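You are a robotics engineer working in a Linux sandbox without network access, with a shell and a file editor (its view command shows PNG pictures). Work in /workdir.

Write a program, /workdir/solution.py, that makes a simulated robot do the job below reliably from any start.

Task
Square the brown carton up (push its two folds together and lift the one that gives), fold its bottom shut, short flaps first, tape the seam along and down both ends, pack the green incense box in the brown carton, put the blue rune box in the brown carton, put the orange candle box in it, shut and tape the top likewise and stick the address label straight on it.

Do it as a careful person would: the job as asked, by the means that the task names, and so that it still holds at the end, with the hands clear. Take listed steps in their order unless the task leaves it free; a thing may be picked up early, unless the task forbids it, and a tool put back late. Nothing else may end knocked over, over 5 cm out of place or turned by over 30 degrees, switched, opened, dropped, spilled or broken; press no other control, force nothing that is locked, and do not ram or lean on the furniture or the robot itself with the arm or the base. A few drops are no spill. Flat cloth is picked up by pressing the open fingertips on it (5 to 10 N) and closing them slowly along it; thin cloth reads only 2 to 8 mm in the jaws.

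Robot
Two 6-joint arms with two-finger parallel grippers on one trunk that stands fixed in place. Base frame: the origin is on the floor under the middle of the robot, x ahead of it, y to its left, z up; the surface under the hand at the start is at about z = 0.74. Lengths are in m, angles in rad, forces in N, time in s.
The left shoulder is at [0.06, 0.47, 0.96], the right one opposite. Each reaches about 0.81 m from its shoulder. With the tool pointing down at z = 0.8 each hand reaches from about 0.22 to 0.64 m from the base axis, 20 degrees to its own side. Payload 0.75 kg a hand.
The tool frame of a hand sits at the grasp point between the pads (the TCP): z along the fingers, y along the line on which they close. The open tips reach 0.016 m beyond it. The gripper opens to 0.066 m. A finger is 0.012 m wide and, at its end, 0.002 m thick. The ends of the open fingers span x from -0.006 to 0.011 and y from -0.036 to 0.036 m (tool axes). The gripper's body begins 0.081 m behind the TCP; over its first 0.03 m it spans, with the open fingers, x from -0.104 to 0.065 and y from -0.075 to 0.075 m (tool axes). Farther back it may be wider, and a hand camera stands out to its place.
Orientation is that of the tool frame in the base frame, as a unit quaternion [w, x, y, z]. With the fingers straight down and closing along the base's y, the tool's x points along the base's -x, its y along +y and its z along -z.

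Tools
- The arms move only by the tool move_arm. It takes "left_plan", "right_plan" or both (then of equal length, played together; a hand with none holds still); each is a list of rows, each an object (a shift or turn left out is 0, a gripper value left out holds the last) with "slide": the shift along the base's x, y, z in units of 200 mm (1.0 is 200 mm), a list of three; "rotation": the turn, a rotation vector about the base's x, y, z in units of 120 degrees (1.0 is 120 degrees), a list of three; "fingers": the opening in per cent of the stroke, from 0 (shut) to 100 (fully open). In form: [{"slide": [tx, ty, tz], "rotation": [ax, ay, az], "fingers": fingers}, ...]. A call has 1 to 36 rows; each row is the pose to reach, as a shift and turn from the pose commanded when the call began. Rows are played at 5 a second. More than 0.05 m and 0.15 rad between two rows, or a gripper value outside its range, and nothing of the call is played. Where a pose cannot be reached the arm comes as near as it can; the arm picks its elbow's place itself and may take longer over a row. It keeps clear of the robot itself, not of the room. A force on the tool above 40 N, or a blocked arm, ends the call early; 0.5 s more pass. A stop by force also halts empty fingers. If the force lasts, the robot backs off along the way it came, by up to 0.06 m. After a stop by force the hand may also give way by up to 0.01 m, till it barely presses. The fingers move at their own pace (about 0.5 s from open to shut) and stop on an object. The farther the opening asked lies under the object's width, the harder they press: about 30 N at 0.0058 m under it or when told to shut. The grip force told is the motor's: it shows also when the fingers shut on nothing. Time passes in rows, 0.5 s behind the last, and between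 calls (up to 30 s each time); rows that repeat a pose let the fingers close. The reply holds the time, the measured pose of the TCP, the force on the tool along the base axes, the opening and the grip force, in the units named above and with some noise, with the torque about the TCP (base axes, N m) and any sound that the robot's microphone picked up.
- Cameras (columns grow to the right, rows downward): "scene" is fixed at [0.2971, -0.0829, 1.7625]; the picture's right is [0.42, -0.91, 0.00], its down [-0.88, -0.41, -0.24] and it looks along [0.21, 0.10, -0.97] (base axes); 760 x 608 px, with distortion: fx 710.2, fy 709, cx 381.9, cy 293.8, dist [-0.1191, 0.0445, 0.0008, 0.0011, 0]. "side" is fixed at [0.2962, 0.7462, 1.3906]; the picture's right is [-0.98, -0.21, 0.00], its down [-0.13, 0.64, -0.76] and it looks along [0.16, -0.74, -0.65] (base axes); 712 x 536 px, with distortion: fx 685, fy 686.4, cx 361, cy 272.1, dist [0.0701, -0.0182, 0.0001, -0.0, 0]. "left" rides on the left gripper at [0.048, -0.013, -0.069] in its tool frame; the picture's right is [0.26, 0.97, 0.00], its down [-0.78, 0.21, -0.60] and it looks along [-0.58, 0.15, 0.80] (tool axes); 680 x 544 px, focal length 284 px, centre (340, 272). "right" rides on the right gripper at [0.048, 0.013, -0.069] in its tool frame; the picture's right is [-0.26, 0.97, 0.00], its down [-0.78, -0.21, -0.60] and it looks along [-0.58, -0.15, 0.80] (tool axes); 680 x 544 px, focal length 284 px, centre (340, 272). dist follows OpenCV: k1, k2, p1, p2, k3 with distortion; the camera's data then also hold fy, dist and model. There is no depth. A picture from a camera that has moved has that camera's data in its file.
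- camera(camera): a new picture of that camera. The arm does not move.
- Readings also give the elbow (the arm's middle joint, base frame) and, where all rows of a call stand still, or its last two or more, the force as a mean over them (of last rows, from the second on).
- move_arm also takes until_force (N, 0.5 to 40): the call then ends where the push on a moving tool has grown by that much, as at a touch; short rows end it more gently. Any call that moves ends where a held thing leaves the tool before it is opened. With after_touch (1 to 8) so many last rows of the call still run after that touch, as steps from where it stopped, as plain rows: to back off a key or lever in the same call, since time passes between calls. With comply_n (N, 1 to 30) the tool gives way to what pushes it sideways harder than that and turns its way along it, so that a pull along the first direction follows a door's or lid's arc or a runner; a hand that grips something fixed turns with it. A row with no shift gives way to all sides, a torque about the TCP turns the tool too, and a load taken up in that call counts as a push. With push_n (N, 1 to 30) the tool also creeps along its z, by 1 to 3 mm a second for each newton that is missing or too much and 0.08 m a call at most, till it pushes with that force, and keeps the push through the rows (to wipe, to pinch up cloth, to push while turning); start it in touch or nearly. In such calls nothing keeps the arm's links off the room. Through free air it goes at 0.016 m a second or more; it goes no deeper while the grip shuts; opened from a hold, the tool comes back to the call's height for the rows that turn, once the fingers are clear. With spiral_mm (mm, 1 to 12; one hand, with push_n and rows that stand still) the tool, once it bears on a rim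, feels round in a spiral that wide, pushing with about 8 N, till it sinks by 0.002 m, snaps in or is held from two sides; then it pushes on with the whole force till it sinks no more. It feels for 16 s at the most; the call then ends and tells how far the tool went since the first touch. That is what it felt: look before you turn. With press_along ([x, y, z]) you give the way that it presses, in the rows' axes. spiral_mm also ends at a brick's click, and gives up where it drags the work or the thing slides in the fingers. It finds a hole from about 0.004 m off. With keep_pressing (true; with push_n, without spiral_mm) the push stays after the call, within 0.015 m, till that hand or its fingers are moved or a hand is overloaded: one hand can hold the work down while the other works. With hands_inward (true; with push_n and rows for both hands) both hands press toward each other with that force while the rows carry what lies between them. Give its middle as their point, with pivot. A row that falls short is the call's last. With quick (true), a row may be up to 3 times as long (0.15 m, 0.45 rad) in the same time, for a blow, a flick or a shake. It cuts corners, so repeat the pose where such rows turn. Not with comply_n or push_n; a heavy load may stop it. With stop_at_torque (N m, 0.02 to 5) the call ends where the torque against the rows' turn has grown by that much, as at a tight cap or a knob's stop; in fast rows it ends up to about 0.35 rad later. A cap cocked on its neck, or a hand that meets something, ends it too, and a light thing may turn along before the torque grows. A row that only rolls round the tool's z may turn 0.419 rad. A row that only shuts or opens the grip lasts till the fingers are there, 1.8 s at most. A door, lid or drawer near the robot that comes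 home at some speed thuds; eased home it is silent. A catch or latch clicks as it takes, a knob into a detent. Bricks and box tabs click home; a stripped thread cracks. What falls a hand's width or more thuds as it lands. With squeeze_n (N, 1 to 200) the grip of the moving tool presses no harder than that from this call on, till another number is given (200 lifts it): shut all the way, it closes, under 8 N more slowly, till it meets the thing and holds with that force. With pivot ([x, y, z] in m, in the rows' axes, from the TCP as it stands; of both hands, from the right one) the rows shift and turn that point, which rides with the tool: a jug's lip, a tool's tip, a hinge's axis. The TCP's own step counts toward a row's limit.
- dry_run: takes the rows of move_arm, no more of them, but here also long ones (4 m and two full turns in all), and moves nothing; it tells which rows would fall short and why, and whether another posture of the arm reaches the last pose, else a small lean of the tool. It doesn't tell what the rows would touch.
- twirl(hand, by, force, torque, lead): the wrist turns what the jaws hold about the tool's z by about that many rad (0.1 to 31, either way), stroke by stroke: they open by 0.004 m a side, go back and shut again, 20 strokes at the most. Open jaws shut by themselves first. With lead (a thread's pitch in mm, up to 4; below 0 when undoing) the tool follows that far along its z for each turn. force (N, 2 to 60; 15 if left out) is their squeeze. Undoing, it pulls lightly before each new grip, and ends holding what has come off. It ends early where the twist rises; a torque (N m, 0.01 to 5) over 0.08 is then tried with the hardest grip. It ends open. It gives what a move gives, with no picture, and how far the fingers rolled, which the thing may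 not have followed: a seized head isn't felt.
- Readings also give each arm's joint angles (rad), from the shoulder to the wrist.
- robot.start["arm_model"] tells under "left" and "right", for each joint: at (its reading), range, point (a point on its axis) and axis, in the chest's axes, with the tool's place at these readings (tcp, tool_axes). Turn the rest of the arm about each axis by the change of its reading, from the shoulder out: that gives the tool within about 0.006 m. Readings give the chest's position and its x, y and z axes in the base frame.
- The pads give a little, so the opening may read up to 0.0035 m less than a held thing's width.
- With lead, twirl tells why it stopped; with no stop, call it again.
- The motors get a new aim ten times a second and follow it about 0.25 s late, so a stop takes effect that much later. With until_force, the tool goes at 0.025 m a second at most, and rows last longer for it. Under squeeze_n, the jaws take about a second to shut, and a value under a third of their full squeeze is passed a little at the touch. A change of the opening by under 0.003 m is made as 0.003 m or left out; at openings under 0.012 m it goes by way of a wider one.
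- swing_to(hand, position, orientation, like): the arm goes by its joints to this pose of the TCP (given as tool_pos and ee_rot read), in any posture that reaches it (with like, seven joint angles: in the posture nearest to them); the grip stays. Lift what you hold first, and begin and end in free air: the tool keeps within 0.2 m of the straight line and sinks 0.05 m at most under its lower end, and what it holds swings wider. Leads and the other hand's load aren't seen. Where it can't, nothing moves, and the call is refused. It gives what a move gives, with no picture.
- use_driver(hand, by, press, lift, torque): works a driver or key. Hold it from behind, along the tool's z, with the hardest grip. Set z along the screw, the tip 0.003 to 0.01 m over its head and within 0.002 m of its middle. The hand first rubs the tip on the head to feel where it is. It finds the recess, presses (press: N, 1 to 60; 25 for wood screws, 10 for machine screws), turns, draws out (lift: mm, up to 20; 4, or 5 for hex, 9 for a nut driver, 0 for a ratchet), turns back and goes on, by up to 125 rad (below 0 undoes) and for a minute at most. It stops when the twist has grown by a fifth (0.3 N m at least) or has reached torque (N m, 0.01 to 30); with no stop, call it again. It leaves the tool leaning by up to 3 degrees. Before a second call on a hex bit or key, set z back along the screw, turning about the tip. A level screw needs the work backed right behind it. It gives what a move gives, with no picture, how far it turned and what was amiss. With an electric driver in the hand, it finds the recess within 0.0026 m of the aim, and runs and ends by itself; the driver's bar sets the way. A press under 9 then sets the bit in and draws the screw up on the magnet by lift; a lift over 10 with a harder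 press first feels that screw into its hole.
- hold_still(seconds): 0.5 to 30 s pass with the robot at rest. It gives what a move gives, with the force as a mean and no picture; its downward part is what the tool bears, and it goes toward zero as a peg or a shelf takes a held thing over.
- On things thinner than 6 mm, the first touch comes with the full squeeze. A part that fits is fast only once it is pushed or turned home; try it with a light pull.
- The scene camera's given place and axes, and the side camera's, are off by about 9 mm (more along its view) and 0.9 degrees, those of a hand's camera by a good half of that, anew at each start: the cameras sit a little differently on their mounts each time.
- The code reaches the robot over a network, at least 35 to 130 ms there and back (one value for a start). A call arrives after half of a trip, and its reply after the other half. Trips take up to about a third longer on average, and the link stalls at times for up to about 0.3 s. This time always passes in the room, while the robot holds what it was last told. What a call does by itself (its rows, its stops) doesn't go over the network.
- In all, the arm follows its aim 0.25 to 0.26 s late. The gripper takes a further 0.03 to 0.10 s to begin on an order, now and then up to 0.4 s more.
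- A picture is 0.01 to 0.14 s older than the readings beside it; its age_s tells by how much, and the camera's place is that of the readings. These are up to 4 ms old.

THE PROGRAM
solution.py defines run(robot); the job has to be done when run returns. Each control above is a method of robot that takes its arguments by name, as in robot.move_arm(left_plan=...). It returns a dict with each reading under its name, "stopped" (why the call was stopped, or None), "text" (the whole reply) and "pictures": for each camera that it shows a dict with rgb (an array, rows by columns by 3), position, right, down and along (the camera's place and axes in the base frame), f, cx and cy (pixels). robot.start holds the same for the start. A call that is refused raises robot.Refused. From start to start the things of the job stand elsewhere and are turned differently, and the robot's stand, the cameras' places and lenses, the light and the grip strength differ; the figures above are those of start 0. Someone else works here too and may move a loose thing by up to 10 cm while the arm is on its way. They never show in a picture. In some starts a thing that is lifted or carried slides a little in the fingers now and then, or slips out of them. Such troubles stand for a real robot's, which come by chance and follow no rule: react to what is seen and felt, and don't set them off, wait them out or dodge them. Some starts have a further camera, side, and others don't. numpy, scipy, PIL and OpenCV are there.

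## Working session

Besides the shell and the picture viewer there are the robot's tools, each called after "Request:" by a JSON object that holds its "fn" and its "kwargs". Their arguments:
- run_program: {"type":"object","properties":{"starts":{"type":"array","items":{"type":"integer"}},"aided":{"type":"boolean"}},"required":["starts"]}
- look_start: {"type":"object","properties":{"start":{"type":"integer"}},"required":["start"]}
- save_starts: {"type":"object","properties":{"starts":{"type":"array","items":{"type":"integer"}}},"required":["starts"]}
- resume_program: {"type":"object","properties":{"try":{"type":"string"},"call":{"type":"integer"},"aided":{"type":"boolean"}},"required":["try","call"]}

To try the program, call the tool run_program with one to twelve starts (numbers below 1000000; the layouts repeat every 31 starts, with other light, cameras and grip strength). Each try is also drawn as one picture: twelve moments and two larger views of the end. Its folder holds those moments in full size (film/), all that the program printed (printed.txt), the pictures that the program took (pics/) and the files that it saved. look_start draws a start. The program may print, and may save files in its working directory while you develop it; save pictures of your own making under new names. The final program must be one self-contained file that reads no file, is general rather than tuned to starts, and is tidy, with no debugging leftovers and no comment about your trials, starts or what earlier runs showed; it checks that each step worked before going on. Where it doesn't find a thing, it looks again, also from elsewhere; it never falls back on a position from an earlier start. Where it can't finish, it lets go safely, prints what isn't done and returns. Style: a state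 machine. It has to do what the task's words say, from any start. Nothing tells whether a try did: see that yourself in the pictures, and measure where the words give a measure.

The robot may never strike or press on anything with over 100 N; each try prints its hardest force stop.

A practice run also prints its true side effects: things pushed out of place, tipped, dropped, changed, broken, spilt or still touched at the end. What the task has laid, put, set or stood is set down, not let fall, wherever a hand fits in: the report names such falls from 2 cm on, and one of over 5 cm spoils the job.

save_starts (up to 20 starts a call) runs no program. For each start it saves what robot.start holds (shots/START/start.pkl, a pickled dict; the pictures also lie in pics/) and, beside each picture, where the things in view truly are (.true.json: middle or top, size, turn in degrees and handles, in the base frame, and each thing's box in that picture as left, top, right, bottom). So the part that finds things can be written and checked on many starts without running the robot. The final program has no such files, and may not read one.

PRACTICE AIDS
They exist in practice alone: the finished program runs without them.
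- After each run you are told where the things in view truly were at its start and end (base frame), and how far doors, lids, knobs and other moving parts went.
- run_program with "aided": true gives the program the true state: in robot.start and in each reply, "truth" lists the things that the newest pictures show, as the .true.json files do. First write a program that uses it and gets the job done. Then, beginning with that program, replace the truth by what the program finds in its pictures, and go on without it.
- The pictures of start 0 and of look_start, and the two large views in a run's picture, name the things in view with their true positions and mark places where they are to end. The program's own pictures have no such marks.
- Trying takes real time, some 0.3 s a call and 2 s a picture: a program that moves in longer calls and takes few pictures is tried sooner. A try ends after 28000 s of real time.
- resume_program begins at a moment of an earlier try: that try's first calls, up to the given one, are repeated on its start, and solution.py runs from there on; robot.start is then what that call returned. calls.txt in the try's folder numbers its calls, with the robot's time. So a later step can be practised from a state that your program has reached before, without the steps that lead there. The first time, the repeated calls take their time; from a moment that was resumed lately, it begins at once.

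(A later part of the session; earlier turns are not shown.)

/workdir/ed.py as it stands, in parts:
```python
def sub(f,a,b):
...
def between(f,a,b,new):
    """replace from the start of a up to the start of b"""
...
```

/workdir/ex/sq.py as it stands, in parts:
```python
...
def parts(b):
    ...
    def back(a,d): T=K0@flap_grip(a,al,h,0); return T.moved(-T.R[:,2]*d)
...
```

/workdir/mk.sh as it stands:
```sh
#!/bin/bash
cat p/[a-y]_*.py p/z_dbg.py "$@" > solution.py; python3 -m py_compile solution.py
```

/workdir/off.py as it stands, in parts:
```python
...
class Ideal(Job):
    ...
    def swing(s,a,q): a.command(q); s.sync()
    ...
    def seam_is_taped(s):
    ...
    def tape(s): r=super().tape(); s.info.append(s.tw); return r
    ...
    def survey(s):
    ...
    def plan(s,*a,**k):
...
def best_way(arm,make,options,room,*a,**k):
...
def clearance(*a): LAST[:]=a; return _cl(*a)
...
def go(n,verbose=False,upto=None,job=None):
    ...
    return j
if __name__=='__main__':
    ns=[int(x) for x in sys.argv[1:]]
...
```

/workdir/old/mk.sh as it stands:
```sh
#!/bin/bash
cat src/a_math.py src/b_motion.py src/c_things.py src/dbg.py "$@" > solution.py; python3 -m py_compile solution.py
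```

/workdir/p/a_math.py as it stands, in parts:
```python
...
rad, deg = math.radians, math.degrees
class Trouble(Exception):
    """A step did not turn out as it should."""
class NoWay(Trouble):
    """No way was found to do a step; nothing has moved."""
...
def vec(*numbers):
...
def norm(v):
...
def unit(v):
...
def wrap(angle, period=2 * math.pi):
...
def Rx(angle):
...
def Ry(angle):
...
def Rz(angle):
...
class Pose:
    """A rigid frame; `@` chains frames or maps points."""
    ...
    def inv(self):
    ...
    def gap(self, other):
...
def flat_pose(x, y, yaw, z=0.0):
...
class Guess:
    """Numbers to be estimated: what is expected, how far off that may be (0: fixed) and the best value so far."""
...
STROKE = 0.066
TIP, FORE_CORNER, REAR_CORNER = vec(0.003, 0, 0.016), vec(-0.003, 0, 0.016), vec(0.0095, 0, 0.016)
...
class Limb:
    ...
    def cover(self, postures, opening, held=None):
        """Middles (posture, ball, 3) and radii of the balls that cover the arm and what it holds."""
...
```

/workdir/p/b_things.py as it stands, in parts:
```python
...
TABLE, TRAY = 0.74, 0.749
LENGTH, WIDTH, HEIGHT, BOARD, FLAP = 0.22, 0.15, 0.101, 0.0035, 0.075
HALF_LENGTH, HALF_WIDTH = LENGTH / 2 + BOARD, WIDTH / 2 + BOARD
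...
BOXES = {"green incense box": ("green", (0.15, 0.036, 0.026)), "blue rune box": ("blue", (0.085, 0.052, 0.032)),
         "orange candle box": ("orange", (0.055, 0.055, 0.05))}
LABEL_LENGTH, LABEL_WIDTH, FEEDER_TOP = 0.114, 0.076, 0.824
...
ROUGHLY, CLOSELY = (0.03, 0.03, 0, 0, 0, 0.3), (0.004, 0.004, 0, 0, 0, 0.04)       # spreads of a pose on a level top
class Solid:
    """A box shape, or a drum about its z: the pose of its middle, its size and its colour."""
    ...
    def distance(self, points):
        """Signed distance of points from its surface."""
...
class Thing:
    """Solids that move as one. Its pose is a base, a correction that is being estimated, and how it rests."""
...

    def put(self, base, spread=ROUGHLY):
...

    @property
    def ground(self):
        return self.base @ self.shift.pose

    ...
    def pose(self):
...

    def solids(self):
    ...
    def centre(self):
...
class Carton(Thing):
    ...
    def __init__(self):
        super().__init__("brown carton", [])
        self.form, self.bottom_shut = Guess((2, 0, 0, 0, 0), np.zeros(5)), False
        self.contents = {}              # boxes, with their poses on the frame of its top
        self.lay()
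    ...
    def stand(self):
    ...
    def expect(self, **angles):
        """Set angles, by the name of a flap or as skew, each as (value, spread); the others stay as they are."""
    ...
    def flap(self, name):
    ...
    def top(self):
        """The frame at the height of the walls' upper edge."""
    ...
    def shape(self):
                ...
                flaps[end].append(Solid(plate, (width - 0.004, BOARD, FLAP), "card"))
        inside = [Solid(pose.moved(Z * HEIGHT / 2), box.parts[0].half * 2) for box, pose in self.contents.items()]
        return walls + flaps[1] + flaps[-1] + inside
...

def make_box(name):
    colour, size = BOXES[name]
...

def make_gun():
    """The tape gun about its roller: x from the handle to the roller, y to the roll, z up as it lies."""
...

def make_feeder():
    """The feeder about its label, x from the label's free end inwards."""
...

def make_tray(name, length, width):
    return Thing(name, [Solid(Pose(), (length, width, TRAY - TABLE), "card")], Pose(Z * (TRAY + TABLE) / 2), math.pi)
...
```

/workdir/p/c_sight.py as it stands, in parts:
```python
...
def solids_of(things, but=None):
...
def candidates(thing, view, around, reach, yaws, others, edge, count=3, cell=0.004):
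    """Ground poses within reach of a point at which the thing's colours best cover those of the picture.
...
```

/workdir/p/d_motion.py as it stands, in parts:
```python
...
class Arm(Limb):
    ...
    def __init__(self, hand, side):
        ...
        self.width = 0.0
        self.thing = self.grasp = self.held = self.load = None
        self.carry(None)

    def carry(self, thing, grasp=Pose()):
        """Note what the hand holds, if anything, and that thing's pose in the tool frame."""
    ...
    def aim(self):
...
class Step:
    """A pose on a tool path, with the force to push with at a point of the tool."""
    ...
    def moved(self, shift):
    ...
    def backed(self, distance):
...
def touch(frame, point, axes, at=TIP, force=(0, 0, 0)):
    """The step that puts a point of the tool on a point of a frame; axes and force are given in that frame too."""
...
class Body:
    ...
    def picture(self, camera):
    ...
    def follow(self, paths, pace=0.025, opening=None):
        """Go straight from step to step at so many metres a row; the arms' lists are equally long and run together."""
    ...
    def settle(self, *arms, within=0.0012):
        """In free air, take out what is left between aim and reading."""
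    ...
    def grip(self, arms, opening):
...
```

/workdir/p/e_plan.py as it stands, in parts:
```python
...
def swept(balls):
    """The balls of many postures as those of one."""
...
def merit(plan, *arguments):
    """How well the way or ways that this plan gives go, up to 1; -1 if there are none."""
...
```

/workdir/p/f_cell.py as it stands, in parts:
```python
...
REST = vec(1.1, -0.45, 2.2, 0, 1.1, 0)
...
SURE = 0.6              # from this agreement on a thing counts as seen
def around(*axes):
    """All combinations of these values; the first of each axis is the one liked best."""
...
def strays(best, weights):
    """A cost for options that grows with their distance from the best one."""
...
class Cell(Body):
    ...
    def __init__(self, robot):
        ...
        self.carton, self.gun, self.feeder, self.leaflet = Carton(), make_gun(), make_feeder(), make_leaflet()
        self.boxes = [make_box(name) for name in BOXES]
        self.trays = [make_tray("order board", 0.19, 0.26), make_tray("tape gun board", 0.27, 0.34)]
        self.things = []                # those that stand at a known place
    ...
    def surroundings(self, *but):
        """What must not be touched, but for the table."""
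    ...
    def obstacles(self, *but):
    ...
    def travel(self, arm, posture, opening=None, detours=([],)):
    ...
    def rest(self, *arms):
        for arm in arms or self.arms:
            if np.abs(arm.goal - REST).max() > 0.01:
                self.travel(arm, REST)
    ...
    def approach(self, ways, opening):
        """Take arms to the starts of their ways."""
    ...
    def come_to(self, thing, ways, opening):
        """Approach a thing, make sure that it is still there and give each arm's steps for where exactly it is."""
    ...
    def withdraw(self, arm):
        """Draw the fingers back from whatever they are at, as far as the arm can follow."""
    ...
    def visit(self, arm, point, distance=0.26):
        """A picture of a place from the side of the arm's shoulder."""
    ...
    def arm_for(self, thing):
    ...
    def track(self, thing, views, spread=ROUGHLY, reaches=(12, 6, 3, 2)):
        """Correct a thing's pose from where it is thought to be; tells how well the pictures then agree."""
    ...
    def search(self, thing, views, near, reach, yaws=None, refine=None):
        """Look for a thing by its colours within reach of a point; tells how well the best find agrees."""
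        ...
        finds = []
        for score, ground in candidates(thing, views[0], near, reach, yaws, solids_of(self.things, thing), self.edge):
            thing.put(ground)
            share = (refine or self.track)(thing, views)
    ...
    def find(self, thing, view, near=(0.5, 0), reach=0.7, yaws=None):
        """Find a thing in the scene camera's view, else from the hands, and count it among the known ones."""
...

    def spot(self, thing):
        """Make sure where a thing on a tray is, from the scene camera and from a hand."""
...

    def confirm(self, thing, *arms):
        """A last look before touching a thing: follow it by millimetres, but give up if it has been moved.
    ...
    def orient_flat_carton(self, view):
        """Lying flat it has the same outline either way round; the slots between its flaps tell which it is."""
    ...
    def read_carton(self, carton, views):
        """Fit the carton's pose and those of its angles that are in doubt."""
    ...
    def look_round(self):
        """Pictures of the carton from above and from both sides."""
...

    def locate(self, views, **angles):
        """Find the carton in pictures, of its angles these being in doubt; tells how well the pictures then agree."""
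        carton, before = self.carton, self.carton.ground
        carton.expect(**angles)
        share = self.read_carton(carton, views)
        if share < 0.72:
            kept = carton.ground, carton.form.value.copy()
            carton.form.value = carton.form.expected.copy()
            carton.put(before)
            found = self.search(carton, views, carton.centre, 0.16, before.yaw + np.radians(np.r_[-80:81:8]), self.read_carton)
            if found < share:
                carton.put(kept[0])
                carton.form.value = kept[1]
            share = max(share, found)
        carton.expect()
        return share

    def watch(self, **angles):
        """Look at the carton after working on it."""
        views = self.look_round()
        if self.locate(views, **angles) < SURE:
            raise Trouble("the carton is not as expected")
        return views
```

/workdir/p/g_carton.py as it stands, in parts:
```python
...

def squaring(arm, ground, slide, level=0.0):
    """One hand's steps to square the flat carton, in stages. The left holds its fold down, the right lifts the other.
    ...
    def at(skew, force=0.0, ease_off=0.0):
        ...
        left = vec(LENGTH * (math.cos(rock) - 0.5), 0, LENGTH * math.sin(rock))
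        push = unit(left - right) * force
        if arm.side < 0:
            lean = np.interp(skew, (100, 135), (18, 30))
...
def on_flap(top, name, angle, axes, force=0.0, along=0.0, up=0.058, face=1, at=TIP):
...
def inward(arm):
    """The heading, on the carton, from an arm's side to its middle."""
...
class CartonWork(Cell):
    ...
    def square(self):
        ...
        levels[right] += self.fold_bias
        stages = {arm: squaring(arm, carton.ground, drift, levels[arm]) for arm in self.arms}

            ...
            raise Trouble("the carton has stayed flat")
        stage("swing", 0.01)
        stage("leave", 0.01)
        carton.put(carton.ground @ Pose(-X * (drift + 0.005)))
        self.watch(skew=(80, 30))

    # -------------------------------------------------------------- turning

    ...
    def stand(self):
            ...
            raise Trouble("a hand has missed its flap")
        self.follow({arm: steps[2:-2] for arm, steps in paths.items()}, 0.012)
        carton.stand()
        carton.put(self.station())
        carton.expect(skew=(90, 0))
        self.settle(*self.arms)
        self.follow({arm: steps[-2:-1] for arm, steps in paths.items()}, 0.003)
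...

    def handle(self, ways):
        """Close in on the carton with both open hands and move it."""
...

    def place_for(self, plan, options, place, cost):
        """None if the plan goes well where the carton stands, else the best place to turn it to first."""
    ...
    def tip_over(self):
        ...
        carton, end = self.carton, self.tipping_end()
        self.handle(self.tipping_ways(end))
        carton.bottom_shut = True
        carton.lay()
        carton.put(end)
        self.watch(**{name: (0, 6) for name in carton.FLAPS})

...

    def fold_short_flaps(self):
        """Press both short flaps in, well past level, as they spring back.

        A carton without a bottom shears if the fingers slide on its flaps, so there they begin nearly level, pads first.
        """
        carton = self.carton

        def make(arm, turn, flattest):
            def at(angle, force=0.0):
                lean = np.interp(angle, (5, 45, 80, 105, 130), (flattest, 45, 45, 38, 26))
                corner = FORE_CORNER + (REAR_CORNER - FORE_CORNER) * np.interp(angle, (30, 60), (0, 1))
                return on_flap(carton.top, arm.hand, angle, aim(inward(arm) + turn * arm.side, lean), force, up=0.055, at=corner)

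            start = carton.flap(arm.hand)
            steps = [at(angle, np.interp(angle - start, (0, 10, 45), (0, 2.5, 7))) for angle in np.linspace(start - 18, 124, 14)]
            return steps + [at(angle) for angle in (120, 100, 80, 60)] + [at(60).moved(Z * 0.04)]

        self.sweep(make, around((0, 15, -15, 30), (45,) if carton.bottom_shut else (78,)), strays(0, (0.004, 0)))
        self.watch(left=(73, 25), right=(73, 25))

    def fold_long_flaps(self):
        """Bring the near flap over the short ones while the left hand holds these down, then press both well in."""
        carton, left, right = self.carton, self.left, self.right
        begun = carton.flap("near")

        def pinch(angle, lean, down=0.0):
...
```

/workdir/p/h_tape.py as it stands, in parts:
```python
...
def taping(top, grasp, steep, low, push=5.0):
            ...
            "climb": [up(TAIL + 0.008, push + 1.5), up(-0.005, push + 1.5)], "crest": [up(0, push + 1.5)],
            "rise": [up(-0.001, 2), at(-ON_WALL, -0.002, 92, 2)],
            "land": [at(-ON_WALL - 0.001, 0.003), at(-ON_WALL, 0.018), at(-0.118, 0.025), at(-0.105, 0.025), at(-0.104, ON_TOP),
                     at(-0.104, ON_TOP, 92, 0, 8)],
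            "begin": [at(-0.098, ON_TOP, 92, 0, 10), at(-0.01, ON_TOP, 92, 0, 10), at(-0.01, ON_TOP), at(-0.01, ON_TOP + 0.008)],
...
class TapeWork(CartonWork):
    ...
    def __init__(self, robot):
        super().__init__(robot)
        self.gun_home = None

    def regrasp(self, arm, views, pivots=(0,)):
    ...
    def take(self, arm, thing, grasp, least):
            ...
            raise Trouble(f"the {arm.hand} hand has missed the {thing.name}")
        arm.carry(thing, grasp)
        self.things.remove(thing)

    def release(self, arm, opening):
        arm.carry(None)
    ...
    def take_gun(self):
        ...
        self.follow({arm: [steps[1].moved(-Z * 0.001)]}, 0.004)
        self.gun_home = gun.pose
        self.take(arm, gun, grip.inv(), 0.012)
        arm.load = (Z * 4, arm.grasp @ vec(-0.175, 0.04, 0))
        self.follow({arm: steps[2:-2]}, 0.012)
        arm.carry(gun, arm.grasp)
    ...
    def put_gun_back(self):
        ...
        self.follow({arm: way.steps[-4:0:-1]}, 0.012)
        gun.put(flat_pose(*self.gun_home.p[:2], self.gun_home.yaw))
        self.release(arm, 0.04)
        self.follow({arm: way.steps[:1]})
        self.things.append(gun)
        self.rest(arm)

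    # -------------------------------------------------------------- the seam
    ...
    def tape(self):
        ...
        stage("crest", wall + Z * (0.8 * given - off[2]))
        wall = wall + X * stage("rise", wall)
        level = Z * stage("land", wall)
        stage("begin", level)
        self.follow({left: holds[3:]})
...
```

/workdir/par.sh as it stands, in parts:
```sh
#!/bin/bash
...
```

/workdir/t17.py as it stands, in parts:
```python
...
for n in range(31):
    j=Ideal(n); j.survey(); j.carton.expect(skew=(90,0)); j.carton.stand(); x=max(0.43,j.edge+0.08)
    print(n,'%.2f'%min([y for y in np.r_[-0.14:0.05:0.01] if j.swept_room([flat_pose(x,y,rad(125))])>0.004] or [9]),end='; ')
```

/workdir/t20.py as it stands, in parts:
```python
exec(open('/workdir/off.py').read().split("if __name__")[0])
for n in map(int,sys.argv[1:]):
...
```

View /workdir/v/m.png

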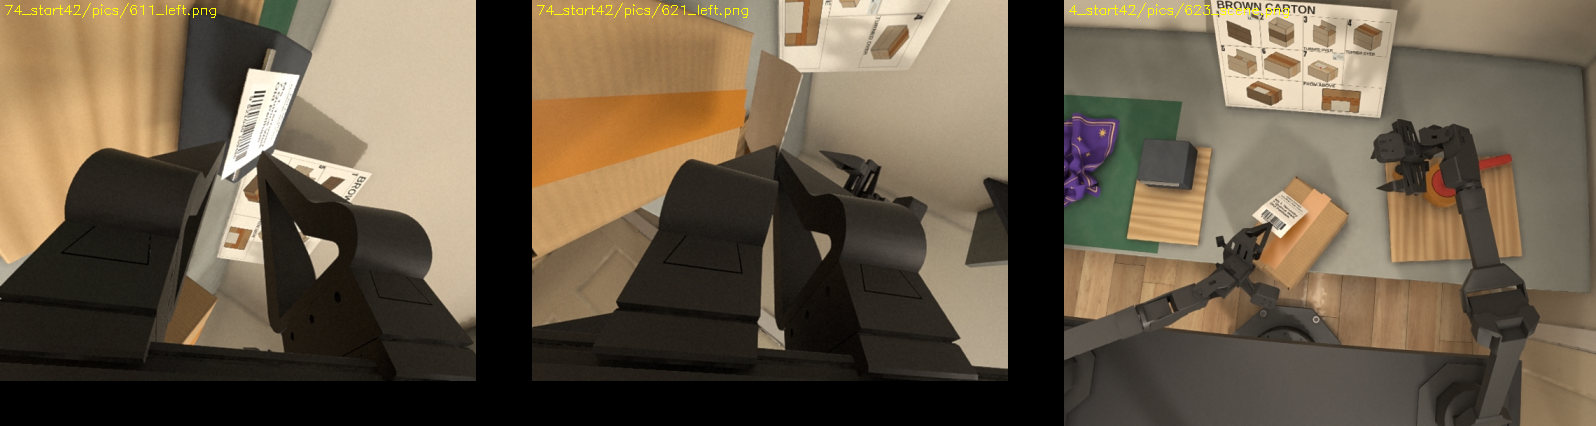

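```bash
cd /workdir && cat ed.py && rm -rf old/p_0027 && cp -r p old/p_0027 && cat > e1.py <<'E'
from ed import *
# ---- things
sub('b', '''        self.form, self.bottom_shut = Guess((2, 0, 0, 0, 0), np.zeros(5)), False
''', '''        self.form = Guess((2, 0, 0, 0, 0), np.zeros(5))
        self.taped = self.bottom_shut = False       # the end in work, and the other one
''')
sub('b', '''    @property
    def foot(self):''', '''    def doubts(self):
        """Those of its angles that are free to change and can be seen, each as (value, spread)."""
        folded = min(self.flap("near"), self.flap("far"))
        free = () if self.lying or folded > 85 else self.FLAPS[2:] if folded > 35 else self.FLAPS
        doubts = {name: (self.flap(name), 25) for name in free}
        if not self.bottom_shut and self.flap("left") < 45:
            doubts["skew"] = self.skew, 40 if self.lying else 12
        return doubts

    @property
    def guise(self):
        """All that is known of it, to be taken up again later."""
        return dict(vars(self))

    @guise.setter
    def guise(self, guise):
        vars(self).update(guise)

    @property
    def foot(self):''')
between('b', 'def make_box(name):', 'def make_gun():', '''class Box(Thing):
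    """One of the boxes to be packed."""

    def __init__(self, name):
        super().__init__(name, [], symmetry=math.pi, weight=0.8)
        self.colour, (length, width, height) = BOXES[name]
        self.faces = ((length, width, height), (length, height, width), (width, height, length))
        self.lay(self.faces[0])

    def lay(self, size):
        self.parts, self.rest = [Solid(Pose(), size, self.colour)], Pose(Z * (TRAY + size[2] / 2))

    @property
    def half(self):
        return self.parts[0].half


''')
sub('b', 'box.parts[0].half * 2', 'box.half * 2')
between('b', 'def make_feeder():', 'def make_tray(', '''def make_label():
    """The label, x from its free end inwards."""
    return Thing("address label", [Solid(Pose(), (LABEL_LENGTH, LABEL_WIDTH, 0.0006), "white")], symmetry=math.pi)


def make_feeder():
    """The feeder about its label."""
    return Thing("label feeder", make_label().parts + [Solid((0.03, 0, -0.0385), (0.109, 0.118, 0.073), "dark")],
                 Pose(Z * FEEDER_TOP))


''')
# ---- motion
sub('d', '''        self.thing = self.grasp = self.held = self.load = None
''', '''        self.thing = self.grasp = self.held = self.load = None
        self.origin = None              # the pose in which it took what it holds
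''')
# ---- cell
sub('f', '''        self.boxes = [make_box(name) for name in BOXES]
''', '''        self.boxes, self.label = [Box(name) for name in BOXES], make_label()
''')
sub('f', '''        for arm in arms or self.arms:
            if np.abs(arm.goal - REST).max() > 0.01:''', '''        for arm in arms or self.arms:
            if not arm.thing and np.abs(arm.goal - REST).max() > 0.01:''')
sub('f', '''        for score, ground in candidates(thing, views[0], near, reach, yaws, solids_of(self.things, thing), self.edge):
''', '''        others = [other for other in self.things if not (other is self.carton and thing in self.boxes)]
        for score, ground in candidates(thing, views[0], near, reach, yaws, solids_of(others, thing), self.edge):
''')
between('f', '    def spot(self, thing):', '    def confirm(', '''    def seat(self, thing):
        """Let a thing that has got to a new place rest on the table, unless a board may be under it."""
        foot = vec(*thing.centre[:2], TABLE)
        if thing is not self.feeder and all(tray in self.things and tray.solids()[0].distance(foot) > 0.001
                                            for tray in self.trays):
            thing.put(flat_pose(*thing.ground.p[:2], thing.ground.yaw, TABLE - TRAY))

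    def spot(self, thing):
        """Make sure where a thing is, from the scene camera and from a hand; gives the views."""
        view = self.picture(self.scene)
        if thing not in self.things or self.track(thing, [view], CLOSELY, (4, 2)) < SURE:
            self.rest()
            view = self.picture(self.scene)
            self.find(thing, view)
            self.seat(thing)
        views = self.visit(self.arm_for(thing), thing.centre) or [view]
        if self.track(thing, views, CLOSELY, (8, 4, 2)) < SURE:
            raise Trouble(f"the {thing.name} is not where it was")
        return views

''')
between('f', '    def locate(self, views, **angles):', None, '''    def locate(self, views, **angles):
        """Find the carton in pictures, of its angles these being in doubt; tells how well the pictures then agree."""
        carton = self.carton
        carton.expect(**angles)
        expected, ground = carton.guise, carton.ground
        share = self.read_carton(carton, views)
        if share < 0.72:
            kept = carton.ground, carton.form.value.copy()
            carton.form.value = carton.form.expected.copy()
            carton.put(ground)
            yaws = ground.yaw + np.radians(np.r_[-80:81:8])
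            found = self.search(carton, views, carton.centre, 0.16, yaws, self.read_carton)
            if found < share:
                carton.put(kept[0])
                carton.form.value = kept[1]
            share = max(share, found)
        if share < SURE:
            carton.guise, carton.form.value = expected, carton.form.expected.copy()
        carton.expect()
        return share

    def watch(self, **angles):
        """Look at the carton after working on it."""
        views = self.look_round()
        if self.locate(views, **angles) < SURE:
            raise Trouble("the carton is not as expected")
        return views

    def reread(self, guises):
        """Look at the carton when it may be in any of these guises, or near to one."""
        carton, views, finds = self.carton, self.look_round(), []
        for carton.guise in guises:
            finds.append((self.locate(views, **carton.doubts()), carton.guise))
        share, carton.guise = max(finds, key=lambda find: find[0])
        if share < SURE:
            raise Trouble("the carton is not to be made out")
        if carton.skew < 10:
            self.orient_flat_carton(views[0])
''')
# ---- carton
sub('g', 'def squaring(arm, ground, slide, level=0.0):', 'def squaring(arm, ground, slide, level=0.0, begun=0.0):')
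sub('g', 'push = unit(left - right) * force\n', 'push = unit(left - right) * force * (skew > begun - 8)\n')
sub('g', 'squaring(arm, carton.ground, drift, levels[arm]) for', 'squaring(arm, carton.ground, drift, levels[arm], carton.skew) for')
sub('g', '''        stage("swing", 0.01)
        stage("leave", 0.01)
        carton.put(carton.ground @ Pose(-X * (drift + 0.005)))
''', '''        carton.put(carton.ground @ Pose(-X * (drift + 0.005)))
        stage("swing", 0.01)
        stage("leave", 0.01)
''')
sub('g', '''        self.follow({arm: steps[2:-2] for arm, steps in paths.items()}, 0.012)
        carton.stand()
        carton.put(self.station())
        carton.expect(skew=(90, 0))
''', '''        carton.stand()
        carton.put(self.station())
        carton.expect(skew=(90, 0))
        self.follow({arm: steps[2:-2] for arm, steps in paths.items()}, 0.012)
''')
between('g', '    def handle(self, ways):', '    def place_for(', '''    def handle(self, paths):
        """Close in on the carton with both open hands and move it."""
        self.follow({arm: steps[1:3] for arm, steps in paths.items()}, 0.006)
        self.follow({arm: steps[3:] for arm, steps in paths.items()}, 0.008)

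    def turn(self, end):
        paths = self.come_to(self.carton, self.turning_ways(end), STROKE)
        self.carton.put(end)
        self.handle(paths)
        self.watch()

''')
sub('g', '''        self.handle(self.tipping_ways(end))
        carton.bottom_shut = True
        carton.lay()
        carton.put(end)
''', '''        paths = self.come_to(carton, self.tipping_ways(end), STROKE)
        carton.bottom_shut, carton.taped = True, False
        carton.lay()
        carton.put(end)
        carton.expect(**{name: (0, 0) for name in carton.FLAPS})
        self.handle(paths)
''')
between('g', '    def fold_short_flaps(self):', '    def fold_long_flaps(', '''    def fold_short_flaps(self):
        """Press both short flaps in, well past level, as they spring back.

        A carton without a bottom shears if the fingers slide on its flaps, so there their ends lie flat on these.
        """
        carton = self.carton
        flattest, turns = (45, (0, 15, -15, 30)) if carton.bottom_shut else (90, (0, -6, 6))

        def make(arm, turn):
            def at(angle, force=0.0):
                lean = np.interp(angle, (0, 45, 80, 105, 130), (flattest, 45, 45, 38, 26))
                axes = aim(inward(arm) + carton.skew - 90 + turn * arm.side, lean)
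                corner = FORE_CORNER + (REAR_CORNER - FORE_CORNER) * np.interp(angle, (30, 60), (0, 1))
                step = on_flap(carton.top, arm.hand, angle, axes, force, up=0.055, at=corner)
                return Step(step.pose, step.force - Z * min(force, np.interp(angle, (30, 60), (2, 0))), corner)

            start = carton.flap(arm.hand)
            steps = [at(angle, np.interp(angle - start, (0, 10, 45), (0, 2.5, 7)))
                     for angle in np.linspace(start - 18, 124, 14)]
            return steps + [at(angle) for angle in (120, 100, 80, 60)] + [at(60).moved(Z * 0.04)]

        self.sweep(make, around(turns), strays(0, [0.004]))
        self.watch(left=(73, 25), right=(73, 25))

''')
# ---- tape
sub('h', '''            "rise": [up(-0.001, 2), at(-ON_WALL, -0.002, 92, 2)],
''', '''            "rise": [up(0, 1.5), at(-ON_WALL, 0, 92, 1.5)],
''')
sub('h', '''at(-0.118, 0.025), at(-0.105, 0.025), at(-0.104, ON_TOP),
                     at(-0.104, ON_TOP, 92, 0, 8)],''', '''at(-0.118, 0.025), at(-0.109, 0.025),
                     at(-0.108, ON_TOP), at(-0.108, ON_TOP, 92, 0.5, 8)],''')
sub('h', '''        wall = wall + X * stage("rise", wall)
        level = Z * stage("land", wall)
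''', '''        wall = (touched / 2 + wall - touched) / 1
        wall = wall + X * stage("rise", wall)
        level = Z * stage("land", wall)
'''.replace('(touched / 2 + wall - touched) / 1', 'wall / 2'))
sub('h', '''        self.gun_home = None
''', '''        self.gun_home = None            # where the gun belongs while it is in use
''')
sub('h', '''        arm.carry(thing, grasp)
        self.things.remove(thing)
''', '''        arm.carry(thing, grasp)
        arm.origin = arm.aim
        self.things = [other for other in self.things if other is not thing]
''')
sub('h', '''        self.gun_home = gun.pose
        self.take(arm, gun, grip.inv(), 0.012)
''', '''        self.take(arm, gun, grip.inv(), 0.012)
        self.gun_home = self.gun_home or gun.pose
''')
sub('h', '''        gun.put(flat_pose(*self.gun_home.p[:2], self.gun_home.yaw))
        self.release(arm, 0.04)
        self.follow({arm: way.steps[:1]})
        self.things.append(gun)
        self.rest(arm)
''', '''        gun.put(self.gun_home @ gun.rest.inv())
        self.release(arm, 0.04)
        self.follow({arm: way.steps[:1]})
        self.things.append(gun)
        self.rest(arm)
        if self.track(gun, self.visit(arm, gun.centre) + [self.picture(self.scene)]) < SURE:
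            self.spot(gun)
        astray = norm(gun.centre - self.gun_home @ gun.pose.inv() @ gun.centre)
        if astray > 0.04 or gun.pose.gap(self.gun_home)[1] > rad(26):
            raise Trouble("the tape gun has not come to lie in its place")
        self.gun_home = None
''')
E
python3 e1.py; grep -n "def between" -A8 ed.py
```

```text
def sub(f,a,b):
    f='/workdir/p/'+[x for x in __import__('os').listdir('/workdir/p') if x.startswith(f)][0]
    s=open(f).read(); assert s.count(a)==1,(f,a,s.count(a)); open(f,'w').write(s.replace(a,b))
def between(f,a,b,new):
    """replace from the start of a up to the start of b"""
    f='/workdir/p/'+[x for x in __import__('os').listdir('/workdir/p') if x.startswith(f)][0]
    s=open(f).read(); assert s.count(a)==1,(f,a,s.count(a)); i=s.index(a); j=s.index(b,i+1) if b else len(s); open(f,'w').write(s[:i]+new+s[j:])
4:def between(f,a,b,new):
5-    """replace from the start of a up to the start of b"""
6-    f='/workdir/p/'+[x for x in __import__('os').listdir('/workdir/p') if x.startswith(f)][0]
7-    s=open(f).read(); assert s.count(a)==1,(f,a,s.count(a)); i=s.index(a); j=s.index(b,i+1) if b else len(s); open(f,'w').write(s[:i]+new+s[j:])
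```

```bash
cd /workdir && python3 - <<'E'
from ed import *
sub('f','''        for carton.guise in guises:
''','''        for guise in guises:
            carton.guise = guise
''')
E
cat > p/i_pack.py <<'E'


# ------------------------------------------------------------------ packing and labelling

FLOOR = -HEIGHT + 0.0045        # of the carton's inside, from its top
BERTHS = {"green incense box": (0, 0.048), "blue rune box": (-0.042, -0.02), "orange candle box": (0.048, -0.02)}
PINCH = 0.013 - LABEL_LENGTH / 2                        # where along the label it is taken
HANGING = (0.005, 0.005, 0.005, 0.03, 0.1, 0.12)        # spreads of its pose in the fingers


def box_grip(box, lean, roll, along, tilt=0):
    """The tool in a box's frame, holding it across its width. Tilted sideways, it rights the box as it closes."""
    return touch(Pose(), vec(along, 0, box.half[2] - 0.017), Rx(rad(tilt)) @ aim(0, lean, roll)).pose


def label_grip(frame, grip, x, z, out=0.0):
    """The fingertips, one over the other, with the label's end at a place in a frame, or so far out from there.

    By the grip's pitch they bend that end up; with a swivel they come from one side and take it by the corner.
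    """
    pitch, swivel, roll = grip
    point = vec(x, np.interp(swivel, (-45, 45), (0.025, -0.025)), z) - Rz(rad(swivel)) @ X * out
    return touch(frame, point, Ry(rad(pitch)) @ aim(swivel, 90, roll))


def peeling(frame, *grip):
    return [label_grip(frame, grip, *place) for place in (
        (PINCH, 0.02, 0.036), (PINCH, 0, 0.026), (PINCH, 0), (-0.046, 0.03), (-0.05, 0.06), (-0.06, 0.1), (-0.08, 0.15))]


def sticking(frame, *grip):
    """The steps that lay the hanging label on a frame, far end first, and let go of it."""
    arc = [(LABEL_LENGTH / 2 - math.sqrt(0.01 - z * z), z) for z in (0.05, 0.03, 0.014)]
    places = [(-0.02, 0.11), (-0.02, 0.068)] + arc + [(PINCH, 0.017, 0.033), (PINCH, 0.06, 0.07)]
    return [label_grip(frame, grip, *place) for place in places]


def dabbing(frame, x, heading, lean):
    return [touch(frame, vec(x, 0, z), aim(heading, lean), REAR_CORNER, -Z * force)
            for z, force in ((0.03, 0), (0, 0), (0, 6), (0, 6), (0, 0), (0.012, 0))]


class PackWork(TapeWork):
    """Putting the boxes into the carton and the label onto it."""

    def __init__(self, robot):
        super().__init__(robot)
        self.label_hold = None          # the grip with which the label was taken

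    def stowing(self, arm, box, grasp):
        """The best way to set a box, held so, down at its berth in the carton; None if there is none."""
        (x, y), top = BERTHS[box.name], self.carton.top

        def make(tilt, pitch, turn, shift, sideways):
            R = Rx(rad(tilt)) @ Ry(rad(pitch)) @ Rz(rad(turn))
            down = Step(top @ Pose((x + shift, y + sideways, FLOOR + np.abs(R[2]) @ box.half + 0.002), R) @ grasp.inv())
            above = down.moved(Z * 0.075 - top.R @ Y * y * 0.3)
            return [above.moved(Z * 0.06), above, down.moved(Z * 0.02), down]

        solids, opening = self.obstacles(box), 2 * box.half[1] + 0.008
        options = around((0, 8, 16, 24, -8, -16), (0, 7, -7), (0, 180), (0, 0.01, -0.01), (0, -0.006 * np.sign(y)))
        return best_way(arm, make, options, lambda q: clearance(arm.cover(q, opening), solids),
                        strays(0, (0.002, 0.008, 0, 2, 4)), least=-0.002, enough=0.007)

    def picking(self, arm, box, opening):
        """The best way to take a box so that it can then be put into the carton."""
        grips = around((10, 20, 0, 30, 40), (0, 180), (0, -box.half[0] * 0.35))
        stowings = {grip: self.stowing(arm, box, box_grip(box, *grip).inv()) for grip in grips}

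        def make(turn, tilt, *grip):
            step = Step(box.pose @ Pose(R=Rz(rad(turn))) @ box_grip(box, *grip, tilt))
            return [step.backed(0.04), step, step.moved(Z * 0.03).backed(0.02), step.moved(Z * 0.05).backed(0.06)]

        def cost(turn, tilt, *grip):
            return 0.2 - stowings[grip].merit + 0.001 * grip[0] + abs(grip[2]) + 0.006 * abs(tilt)

        turns = (0, 180) if box.half[0] > box.half[1] else (0, 90, 180, 270)
        options = [(*way, *grip) for way in around(turns, (0, 9, -9, 17, -17)) for grip in grips if stowings[grip]]
        return self.plan(arm, make, options, cost, enough=0.008, opening=opening, moving=[box], touching=self.trays)

    def pick(self, box):
        self.spot(box)
        arm, opening = self.arm_for(box), min(STROKE, 2 * box.half[1] + 0.02)
        way = self.picking(arm, box, opening)
        steps = self.come_to(box, {arm: way}, opening)[arm]
        self.follow({arm: [steps[1].backed(0.025)]}, 0.012)
        self.settle(arm)
        self.follow({arm: steps[1:2]}, 0.007)
        self.take(arm, box, box_grip(box, *way.option[2:]).inv(), 2 * box.half[1] - 0.008)
        self.follow({arm: steps[2:]}, 0.012)

    def stow(self, arm):
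        box, carton = arm.thing, self.carton
        way = self.stowing(arm, box, arm.grasp)
        if way is None:
            raise NoWay(f"there is no way into the carton for the {box.name}")
        steps = self.come_to(carton, {arm: way}, None)[arm]
        self.follow({arm: steps[1:2]}, 0.015)
        self.settle(arm)
        self.follow({arm: steps[2:]}, 0.008)
        placed = arm.aim @ arm.grasp
        self.release(arm, 2 * box.half[1] + 0.008)
        box.put(flat_pose(*placed.p[:2], placed.yaw))
        self.count_in(box)
        self.follow({arm: steps[2::-1]}, 0.015)
        views = self.watch(**{name: (carton.flap(name), 6) for name in carton.FLAPS})
        del carton.contents[box]
        if self.track(box, views) < SURE * 0.7:
            self.retrieve(box)
        else:
            self.count_in(box)

    def count_in(self, box):
        pose = self.carton.top.inv() @ box.pose
        self.carton.contents[box] = flat_pose(*pose.p[:2], pose.yaw, FLOOR + box.half[2])

    def retrieve(self, box):
        """Find a box that has left the fingers, on whichever face. Seen nowhere, it lies where it was let go of."""
        self.rest()
        view, left_at, finds = self.picture(self.scene), (box.faces[0], box.ground), []
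        for size in box.faces:
            box.lay(size)
            finds.append((self.search(box, [view], (0.5, 0), 0.7), size, box.ground))
        share, *found = max(finds, key=lambda find: find[0])
        size, ground = found if share > SURE else left_at
        box.lay(size)
        box.put(ground)
        if (np.abs(self.carton.top.inv() @ box.centre)[:2] < (HALF_LENGTH, HALF_WIDTH)).all():
            self.count_in(box)
        elif share > SURE:
            self.seat(box)
            self.things.append(box)

    def put_down(self, arm):
        """Return a box or the label to where it was taken from."""
        steps = [Step(arm.origin.moved(Z * 0.05)), Step(arm.origin)]
        self.travel(arm, self.plan(arm, lambda: steps, [()], least=-1).postures[0])
        self.follow({arm: steps}, 0.008)
        self.release(arm, min(STROKE, arm.width + 0.02))
        self.withdraw(arm)

    # -------------------------------------------------------------- the label

    def label_frame(self, turn, side):
        """A place for the label on the carton: along the seam, on one of the flaps."""
        return self.carton.top @ flat_pose(0, 0.028 * side, rad(turn), BOARD)

    def laying(self, *grip):
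        """The best ways to lay the label on the carton with this grip, and to press it on with the other hand."""
        left, solids, touchable = self.left, self.surroundings(self.carton), [self.table] + self.carton.solids()
        lay = best_way(left, lambda *place: sticking(self.label_frame(*place), *grip), around((180, 0), (1, -1)),
                       lambda postures: clearance(left.cover(postures, 0.012), solids, touchable), least=0, enough=0.006)
        if lay is None:
            raise NoWay("the carton is out of the label's reach")
        press = self.plan(self.right, partial(dabbing, self.label_frame(*lay.option), 0.04),
                          around(range(0, 360, 30), (45, 35, 55)), strays((180, 45), (0.0004, 0.003)),
                          touching=[self.carton], other=swept(left.cover(lay.postures[-7:], 0.012)))
        return {"lay": lay, "press": press}

    def peeling_way(self):
        """The best way to take the label from the feeder so that it can then be laid on the carton."""
        grips = around((30, 22, 40), (0, 25, -25, 50, -50, 70, -70, 90, -90, 105, -105), (90, -90))
        while True:
            way = self.plan(self.left, lambda *grip: peeling(self.feeder.pose, *grip), grips,
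                            strays((30, 0, 0), (0.005, 0.0015, 0)), enough=0.006, opening=0.026, touching=[self.feeder])
            if merit(self.laying, *way.option) > 0.1:
                return way
            grips.remove(way.option)

    def label_on_feeder(self, views):
        return agreement(self.feeder, views, self.things, [0]) > SURE

    def peel(self):
        left, feeder = self.left, self.feeder
        if not self.label_on_feeder(self.spot(feeder)):
            raise Trouble("there is no label on the feeder")
        way = self.peeling_way()
        steps = self.come_to(feeder, {left: way}, 0.026)[left]
        self.follow({left: steps[1:2]}, 0.01)
        self.settle(left)
        self.follow({left: steps[2:3]}, 0.006)
        hanging = feeder.pose @ Pose(X * PINCH, Ry(rad(way.option[0] + 13))) @ Pose(-X * PINCH)
        self.take(left, self.label, steps[2].pose.inv() @ hanging, -1)
        self.label_hold = way.option
        self.follow({left: steps[3:]}, 0.006)

    def stick(self):
        left, right, label = self.left, self.right, self.label
        lay, press = self.laying(*self.label_hold).values()
        self.approach({left: lay}, None)
        self.confirm(self.carton)
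        views, held = [self.picture(self.scene)], left.pose @ left.grasp
        label.put(held)
        seen = self.track(label, views, HANGING, (8, 5, 3, 2)) > SURE
        if not seen and self.label_on_feeder(views):
            self.release(left, 0.02)
            raise Trouble("the label has stayed on the feeder")
        frame = self.label_frame(*lay.option)
        steps = sticking(frame @ Pose(R=Rz(wrap(held.yaw - label.pose.yaw) * seen)), *self.label_hold)
        self.follow({left: steps[:-2]}, 0.005)
        left.carry(None)
        label.put(frame)
        self.approach({right: press}, 0)
        self.follow({right: dabbing(frame, 0.04, *press.option)[1:4]}, 0.008)
        self.grip([left], 0.012)
        self.follow({left: steps[-2:]}, 0.006)
        self.rest(left)
        dabs = [step for x in (0.01, -0.02, -0.048) for step in dabbing(frame, x, *press.option)[1:]]
        self.follow({right: dabbing(frame, 0.04, *press.option)[4:] + dabs}, 0.008)
        self.withdraw(right)

    def label_is_on(self):
        """Look whether the label lies on the carton's top, and straight."""
        views = self.look_round()
        self.locate(views)
        share = self.search(self.label_on_top(), views, self.carton.centre, 0.06)
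        return share > SURE and abs(wrap(self.label.pose.yaw - self.carton.ground.yaw, math.pi)) < rad(8)
E
python3 - <<'E'
from ed import *
between('i','    def label_is_on(self):',None,'''    def label_is_on(self):
        """Look whether the label lies on the carton's top, and straight."""
        label, views = self.label, self.look_round()
        self.locate(views)
        return (self.track(label, views, ROUGHLY, (20, 12, 6, 3, 2)) > SURE
                and abs(wrap(label.pose.yaw - self.carton.ground.yaw, math.pi)) < rad(8))
''')
E
cat > p/j_job.py <<'E'


# ------------------------------------------------------------------ the job

class State(Enum):
    SURVEY = "find the things"
    LINE_UP = "line the flat carton up"
    SQUARE = "square the carton"
    STAND = "stand the carton up"
    TURN = "turn the carton"
    SHORT_FLAPS = "fold the short flaps"
    LONG_FLAPS = "fold the long flaps"
    TAKE_GUN = "take the tape gun"
    TAPE = "tape the seam"
    PUT_GUN = "put the tape gun back"
    INSPECT_TAPE = "inspect the tape"
    TIP_OVER = "tip the carton over"
    SPREAD = "spread the top flaps"
    PICK = "pick a box up"
    STOW = "put a box into the carton"
    PEEL = "take the label"
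    STICK = "stick the label on"
    INSPECT_LABEL = "inspect the label"
    RECOVER = "let go and look again"
    DONE = "done"


class Job(PackWork):
    """The state machine. Each state acts and looks at the outcome; what is seen decides on the next state."""

    PATIENCE = 10       # visits to any one state

    def __init__(self, robot):
        super().__init__(robot)
        self.surveyed = self.tape_laid = self.label_laid = self.labelled = False
        self.goal = None                # the place that the carton is to be taken to
        self.guises = []                # the carton before and after the step that went wrong
        self.dropped = []               # boxes that have slipped from the fingers
        self.strips, self.visits = 0, Counter()

    # -------------------------------------------------------------- transitions

    @property
    def holder(self):
        return next((arm for arm in self.arms if arm.thing), None)

    @property
    def unpacked(self):
        return [box for box in self.boxes if box not in self.carton.contents]

    def unspread(self):
        """Two opposite flaps that are still in the way of packing, if any."""
        pairs = (("far", "near"), ("left", "right"))
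        return next((names for names in pairs if max(map(self.carton.flap, names)) > -25), None)

    def off_station(self):
        """The station if the carton stands too far from it; else None."""
        shift, turn = self.footing.gap(self.station())
        return None if shift < 0.03 and turn < rad(9) else self.station()

    def by_way_of(self, place, state):
        """That state, unless the carton has to be taken to a place first."""
        self.goal = place
        return state if place is None else State.LINE_UP if self.carton.lying else State.TURN

    def due(self):
        """The state that comes next, by what is known of the things."""
        carton, held = self.carton, self.holder and self.holder.thing
        if not self.surveyed:
            return State.SURVEY
        if held is self.gun:
            return State.PUT_GUN if self.tape_laid or carton.taped else State.TAPE
        if held:
            return State.STICK if held is self.label else State.STOW
        if self.gun_home:
            return State.TAKE_GUN
        if self.tape_laid:
            return State.INSPECT_TAPE
        if carton.lying and carton.skew < 65:
            return self.by_way_of(self.berth() if carton.skew < 20 else None, State.SQUARE)
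        if carton.lying:
            return State.STAND
        if carton.bottom_shut and self.unpacked:
            return self.by_way_of(self.off_station(), State.SPREAD if self.unspread() else State.PICK)
        if not carton.taped:
            if min(carton.flap("left"), carton.flap("right")) < 58:
                return self.by_way_of(self.off_station(), State.SHORT_FLAPS)
            if min(carton.flap("near"), carton.flap("far")) < 35:
                return self.by_way_of(self.off_station(), State.LONG_FLAPS)
            return self.by_way_of(self.taping_place(), State.TAKE_GUN)
        if not carton.bottom_shut:
            return self.by_way_of(self.tipping_place(), State.TIP_OVER)
        if self.label_laid:
            return State.INSPECT_LABEL
        return State.DONE if self.labelled else self.by_way_of(self.labelling_place(), State.PEEL)

    # -------------------------------------------------------------- actions

    def do(self, state):
        actions = {
            State.SURVEY: self.begin,
            State.LINE_UP: lambda: self.line_up(self.goal),
            State.SQUARE: self.square,
            State.STAND: self.stand,
            State.TURN: lambda: self.turn(self.goal),
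            State.SHORT_FLAPS: self.fold_short_flaps,
            State.LONG_FLAPS: self.fold_long_flaps,
            State.TAKE_GUN: self.take_gun,
            State.TAPE: self.seal,
            State.PUT_GUN: self.put_gun_back,
            State.INSPECT_TAPE: self.inspect_tape,
            State.TIP_OVER: self.tip_over,
            State.SPREAD: lambda: self.spread(self.unspread()),
            State.PICK: lambda: self.pick(self.unpacked[0]),
            State.STOW: lambda: self.stow(self.holder),
            State.PEEL: self.peel,
            State.STICK: self.stick,
            State.INSPECT_LABEL: self.inspect_label,
            State.RECOVER: self.recover,
        }
        actions[state]()

    def begin(self):
        for arm in self.arms:
            self.swing(arm, arm.q - vec(0, 0.03, 0, 0, 0, 0))
        self.rest()
        self.survey()
        self.surveyed = True

    def seal(self):
        """Lay a strip. After three flawed ones, or with the seam out of reach, the gun goes back for a fresh start."""
        try:
            sound = self.tape()
        except NoWay:
            self.tape_laid = True
            raise
        self.strips += 1
        self.tape_laid = sound or self.strips % 3 == 0

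    def inspect_tape(self):
        self.carton.taped, self.tape_laid = self.seam_is_taped(), False

    def inspect_label(self):
        self.labelled, self.label_laid = self.label_is_on(), False

    def recover(self):
        """Let go of what is not being carried, draw back, and look what has become of things."""
        for arm in self.arms:
            if arm.thing and arm.thing is not self.label and arm.width < 0.005:
                self.dropped += [arm.thing] * (arm.thing in self.boxes)
                arm.carry(None)
            if not arm.thing and (arm.width > 0.001 or self.label_laid):
                self.grip([arm], min(STROKE, arm.width + 0.02))
            self.withdraw(arm)
        if self.surveyed:
            self.reread(self.guises)
        while self.dropped:
            self.retrieve(self.dropped[0])
            self.dropped.pop(0)

    def wind_up(self):
        """Put back what is still held, take the hands clear and say what is not done."""
        carton = self.carton
        for action in (self.put_gun_back if self.right.thing is self.gun else
                       lambda: self.holder and self.put_down(self.holder), self.rest):
            try:
                action()
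            except Trouble as trouble:
                print(f"Trouble as I wound up: {trouble}")
        done = {"square the carton": carton.skew > 65, "shut and tape its bottom": carton.bottom_shut or carton.taped,
                **{f"pack the {box.name}": box in carton.contents for box in self.boxes},
                "shut and tape its top": carton.bottom_shut and carton.taped, "stick the label on": self.labelled,
                "put the tape gun back": not self.gun_home}
        undone = [step for step, is_done in done.items() if not is_done]
        print("Not done: " + "; ".join(undone) if undone else "The job is done.")

    def run(self):
        state = self.due()
        while state is not State.DONE and self.visits[state] < self.PATIENCE:
            self.visits[state] += 1
            before = self.carton.guise
            try:
                self.do(state)
                before = self.carton.guise
                state = self.due()
            except (Trouble, ValueError) as trouble:
                print(f"Trouble as I tried to {state.value}: {trouble}")
                if state is not State.RECOVER:
                    self.guises = [self.carton.guise, before]
                state = State.RECOVER
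        self.wind_up()


def run(robot):
    Job(robot).run()
E
python3 - <<'E'
from ed import *
sub('i','''        self.label_hold = None          # the grip with which the label was taken
''','''        self.label_hold = None          # the grip with which the label was taken
        self.label_laid = False         # on the carton, but not yet inspected
''')
sub('j','self.surveyed = self.tape_laid = self.label_laid = self.labelled = False','self.surveyed = self.tape_laid = self.labelled = False')
sub('i','''        left.carry(None)
        label.put(frame)
''','''        left.carry(None)
        label.put(frame)
        self.label_laid = True
''')
sub('i','''    def label_on_feeder(self, views):''','''    def labelling_place(self):
        def place(aside, turn):
            return self.station(aside) @ Pose(R=Rz(rad(turn)))

        return None if merit(self.peeling_way) > 0 else self.place_for(
            self.peeling_way, around((0, -0.04, 0.04), (0, 30, -30)), place, strays(0, (2, 0.002)))

    def label_on_feeder(self, views):''')
E
sed -i 's/^    def spot(s,t): .*/    def spot(s,t): return s.visit(s.arm_for(t),t.centre)\n    def track(s,*a): return 1\n    def label_on_feeder(s,v): return True\n    def locate(s,*a,**k): return 1/' off.py
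cat > t26.py <<'E'
exec(open('/workdir/off.py').read().split("if __name__")[0])
for n in map(int,sys.argv[1:]):
    t=time.process_time(); j=Ideal(n); j.ws=[]; j.begin(); c=j.carton; c.bottom_shut=c.taped=True; c.stand(); c.expect(skew=(88,0),**{k:(90,0) for k in c.FLAPS}); c.put(flat_pose(max(0.455,j.edge+0.08),-0.07,rad(124)))
    for b in j.boxes: j.things.remove(b); c.contents[b]=Pose((0,0,-0.07))
    try:
        w=j.peeling_way(); L=j.laying(*w.option); s=[(x.option,round(x.ease,2),round(x.room*1e3)) for x in (w,*L.values())]
    except Trouble as e: s=e
    print(n,round(deg(j.feeder.ground.yaw)),s,'%.0fs'%(time.process_time()-t),end=' '); go(n,job=j)
E
./mk.sh; ./par.sh t26.py
```

```text
0 87 [((30, -25, 90), 0.43, 38), ((180, 1), 0.41, 12), ((180, 45), 0.4, 32)] 0s 0 DONE 3 0s set()
2 1 [((30, 25, 90), 0.62, 38), ((180, -1), 0.33, 11), ((150, 45), 0.47, 28)] 0s 2 DONE 3 0s set()
4 4 [((30, 25, 90), 0.56, 38), ((180, -1), 0.33, 11), ((150, 45), 0.47, 28)] 0s 4 DONE 3 0s set()
6 9 [((30, 25, 90), 0.4, 38), ((180, -1), 0.33, 11), ((150, 45), 0.47, 28)] 0s 6 DONE 3 0s set()
8 0 [((30, 25, 90), 0.67, 38), ((180, -1), 0.33, 11), ((150, 45), 0.47, 28)] 0s 8 DONE 3 0s set()
10 16 [((30, 25, 90), 0.51, 38), ((180, -1), 0.33, 11), ((150, 45), 0.47, 28)] 0s 10 DONE 3 0s set()
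12 -92 [((30, -25, -90), 0.25, 38), ((180, 1), 0.42, 11), ((180, 45), 0.4, 32)] 0s 12 DONE 3 0s set()
14 -1 [((30, 25, 90), 0.67, 38), ((180, -1), 0.33, 11), ((150, 45), 0.47, 28)] 0s 14 DONE 3 0s set()
16 94 [((30, -25, 90), 0.47, 38), ((180, 1), 0.41, 12), ((180, 45), 0.4, 32)] 0s 16 DONE 3 0s set()
18 -5 [((30, 25, 90), 0.66, 38), ((180, -1), 0.33, 11), ((150, 45), 0.47, 28)] 0s 18 DONE 3 0s set()
20 6 [((30, 25, 90), 0.62, 38), ((180, -1), 0.33, 11), ((150, 45), 0.47, 28)] 0s 20 DONE 3 0s set()
22 -23 [((30, 25, 90), 0.39, 38), ((180, -1), 0.33, 11), ((150, 45), 0.47, 28)] 0s 22 DONE 3 0s set()
24 174 the left arm has no way to do this 1s 24 DONE 4 6s set()
26 11 [((30, 25, 90), 0.55, 38), ((180, -1), 0.33, 11), ((150, 45), 0.47, 28)] 0s 26 DONE 3 0s set()
28 -1 [((30, 25, 90), 0.57, 38), ((180, -1), 0.33, 11), ((150, 45), 0.47, 28)] 0s 28 DONE 3 0s set()
30 -87 [((30, -25, -90), 0.26, 38), ((180, 1), 0.42, 11), ((180, 45), 0.4, 32)] 0s 30 DONE 3 0s set()
1 84 [((30, -25, 90), 0.45, 38), ((180, 1), 0.41, 12), ((180, 45), 0.4, 32)] 0s 1 DONE 3 0s set()
3 -10 [((30, 25, 90), 0.64, 38), ((180, -1), 0.33, 11), ((150, 45), 0.47, 28)] 0s 3 DONE 3 0s set()
5 0 [((30, 25, 90), 0.66, 38), ((180, -1), 0.33, 11), ((150, 45), 0.47, 28)] 0s 5 DONE 3 0s set()
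7 171 the left arm has no way to do this 1s 7 DONE 4 5s set()
9 88 [((30, -25, 90), 0.33, 38), ((180, 1), 0.41, 12), ((180, 45), 0.4, 32)] 0s 9 DONE 3 0s set()
11 0 [((30, 25, 90), 0.55, 38), ((180, -1), 0.33, 11), ((150, 45), 0.47, 28)] 0s 11 DONE 3 0s set()
13 -87 [((30, -25, -90), 0.27, 38), ((180, 1), 0.42, 11), ((180, 45), 0.4, 32)] 0s 13 DONE 3 0s set()
15 -95 [((30, 25, -90), 0.58, 38), ((180, -1), 0.32, 12), ((150, 45), 0.47, 28)] 0s 15 DONE 3 0s set()
17 85 [((30, -25, 90), 0.46, 38), ((180, 1), 0.41, 12), ((180, 45), 0.4, 32)] 0s 17 DONE 3 0s set()
19 162 the left arm has no way to do this 0s 19 TURN 40 16s set()
21 178 the left arm has no way to do this 1s 21 DONE 4 5s set()
23 -4 [((30, 25, 90), 0.55, 38), ((180, -1), 0.33, 11), ((150, 45), 0.47, 28)] 0s 23 DONE 3 0s set()
25 0 [((30, 25, 90), 0.61, 38), ((180, -1), 0.33, 11), ((150, 45), 0.47, 28)] 0s 25 DONE 3 0s set()
27 77 [((30, -25, 90), 0.59, 38), ((180, 1), 0.41, 12), ((180, 45), 0.4, 32)] 0s 27 DONE 3 0s set()
29 0 [((30, 25, 90), 0.67, 38), ((180, -1), 0.33, 11), ((150, 45), 0.47, 28)] 0s 29 DONE 3 0s set()
```

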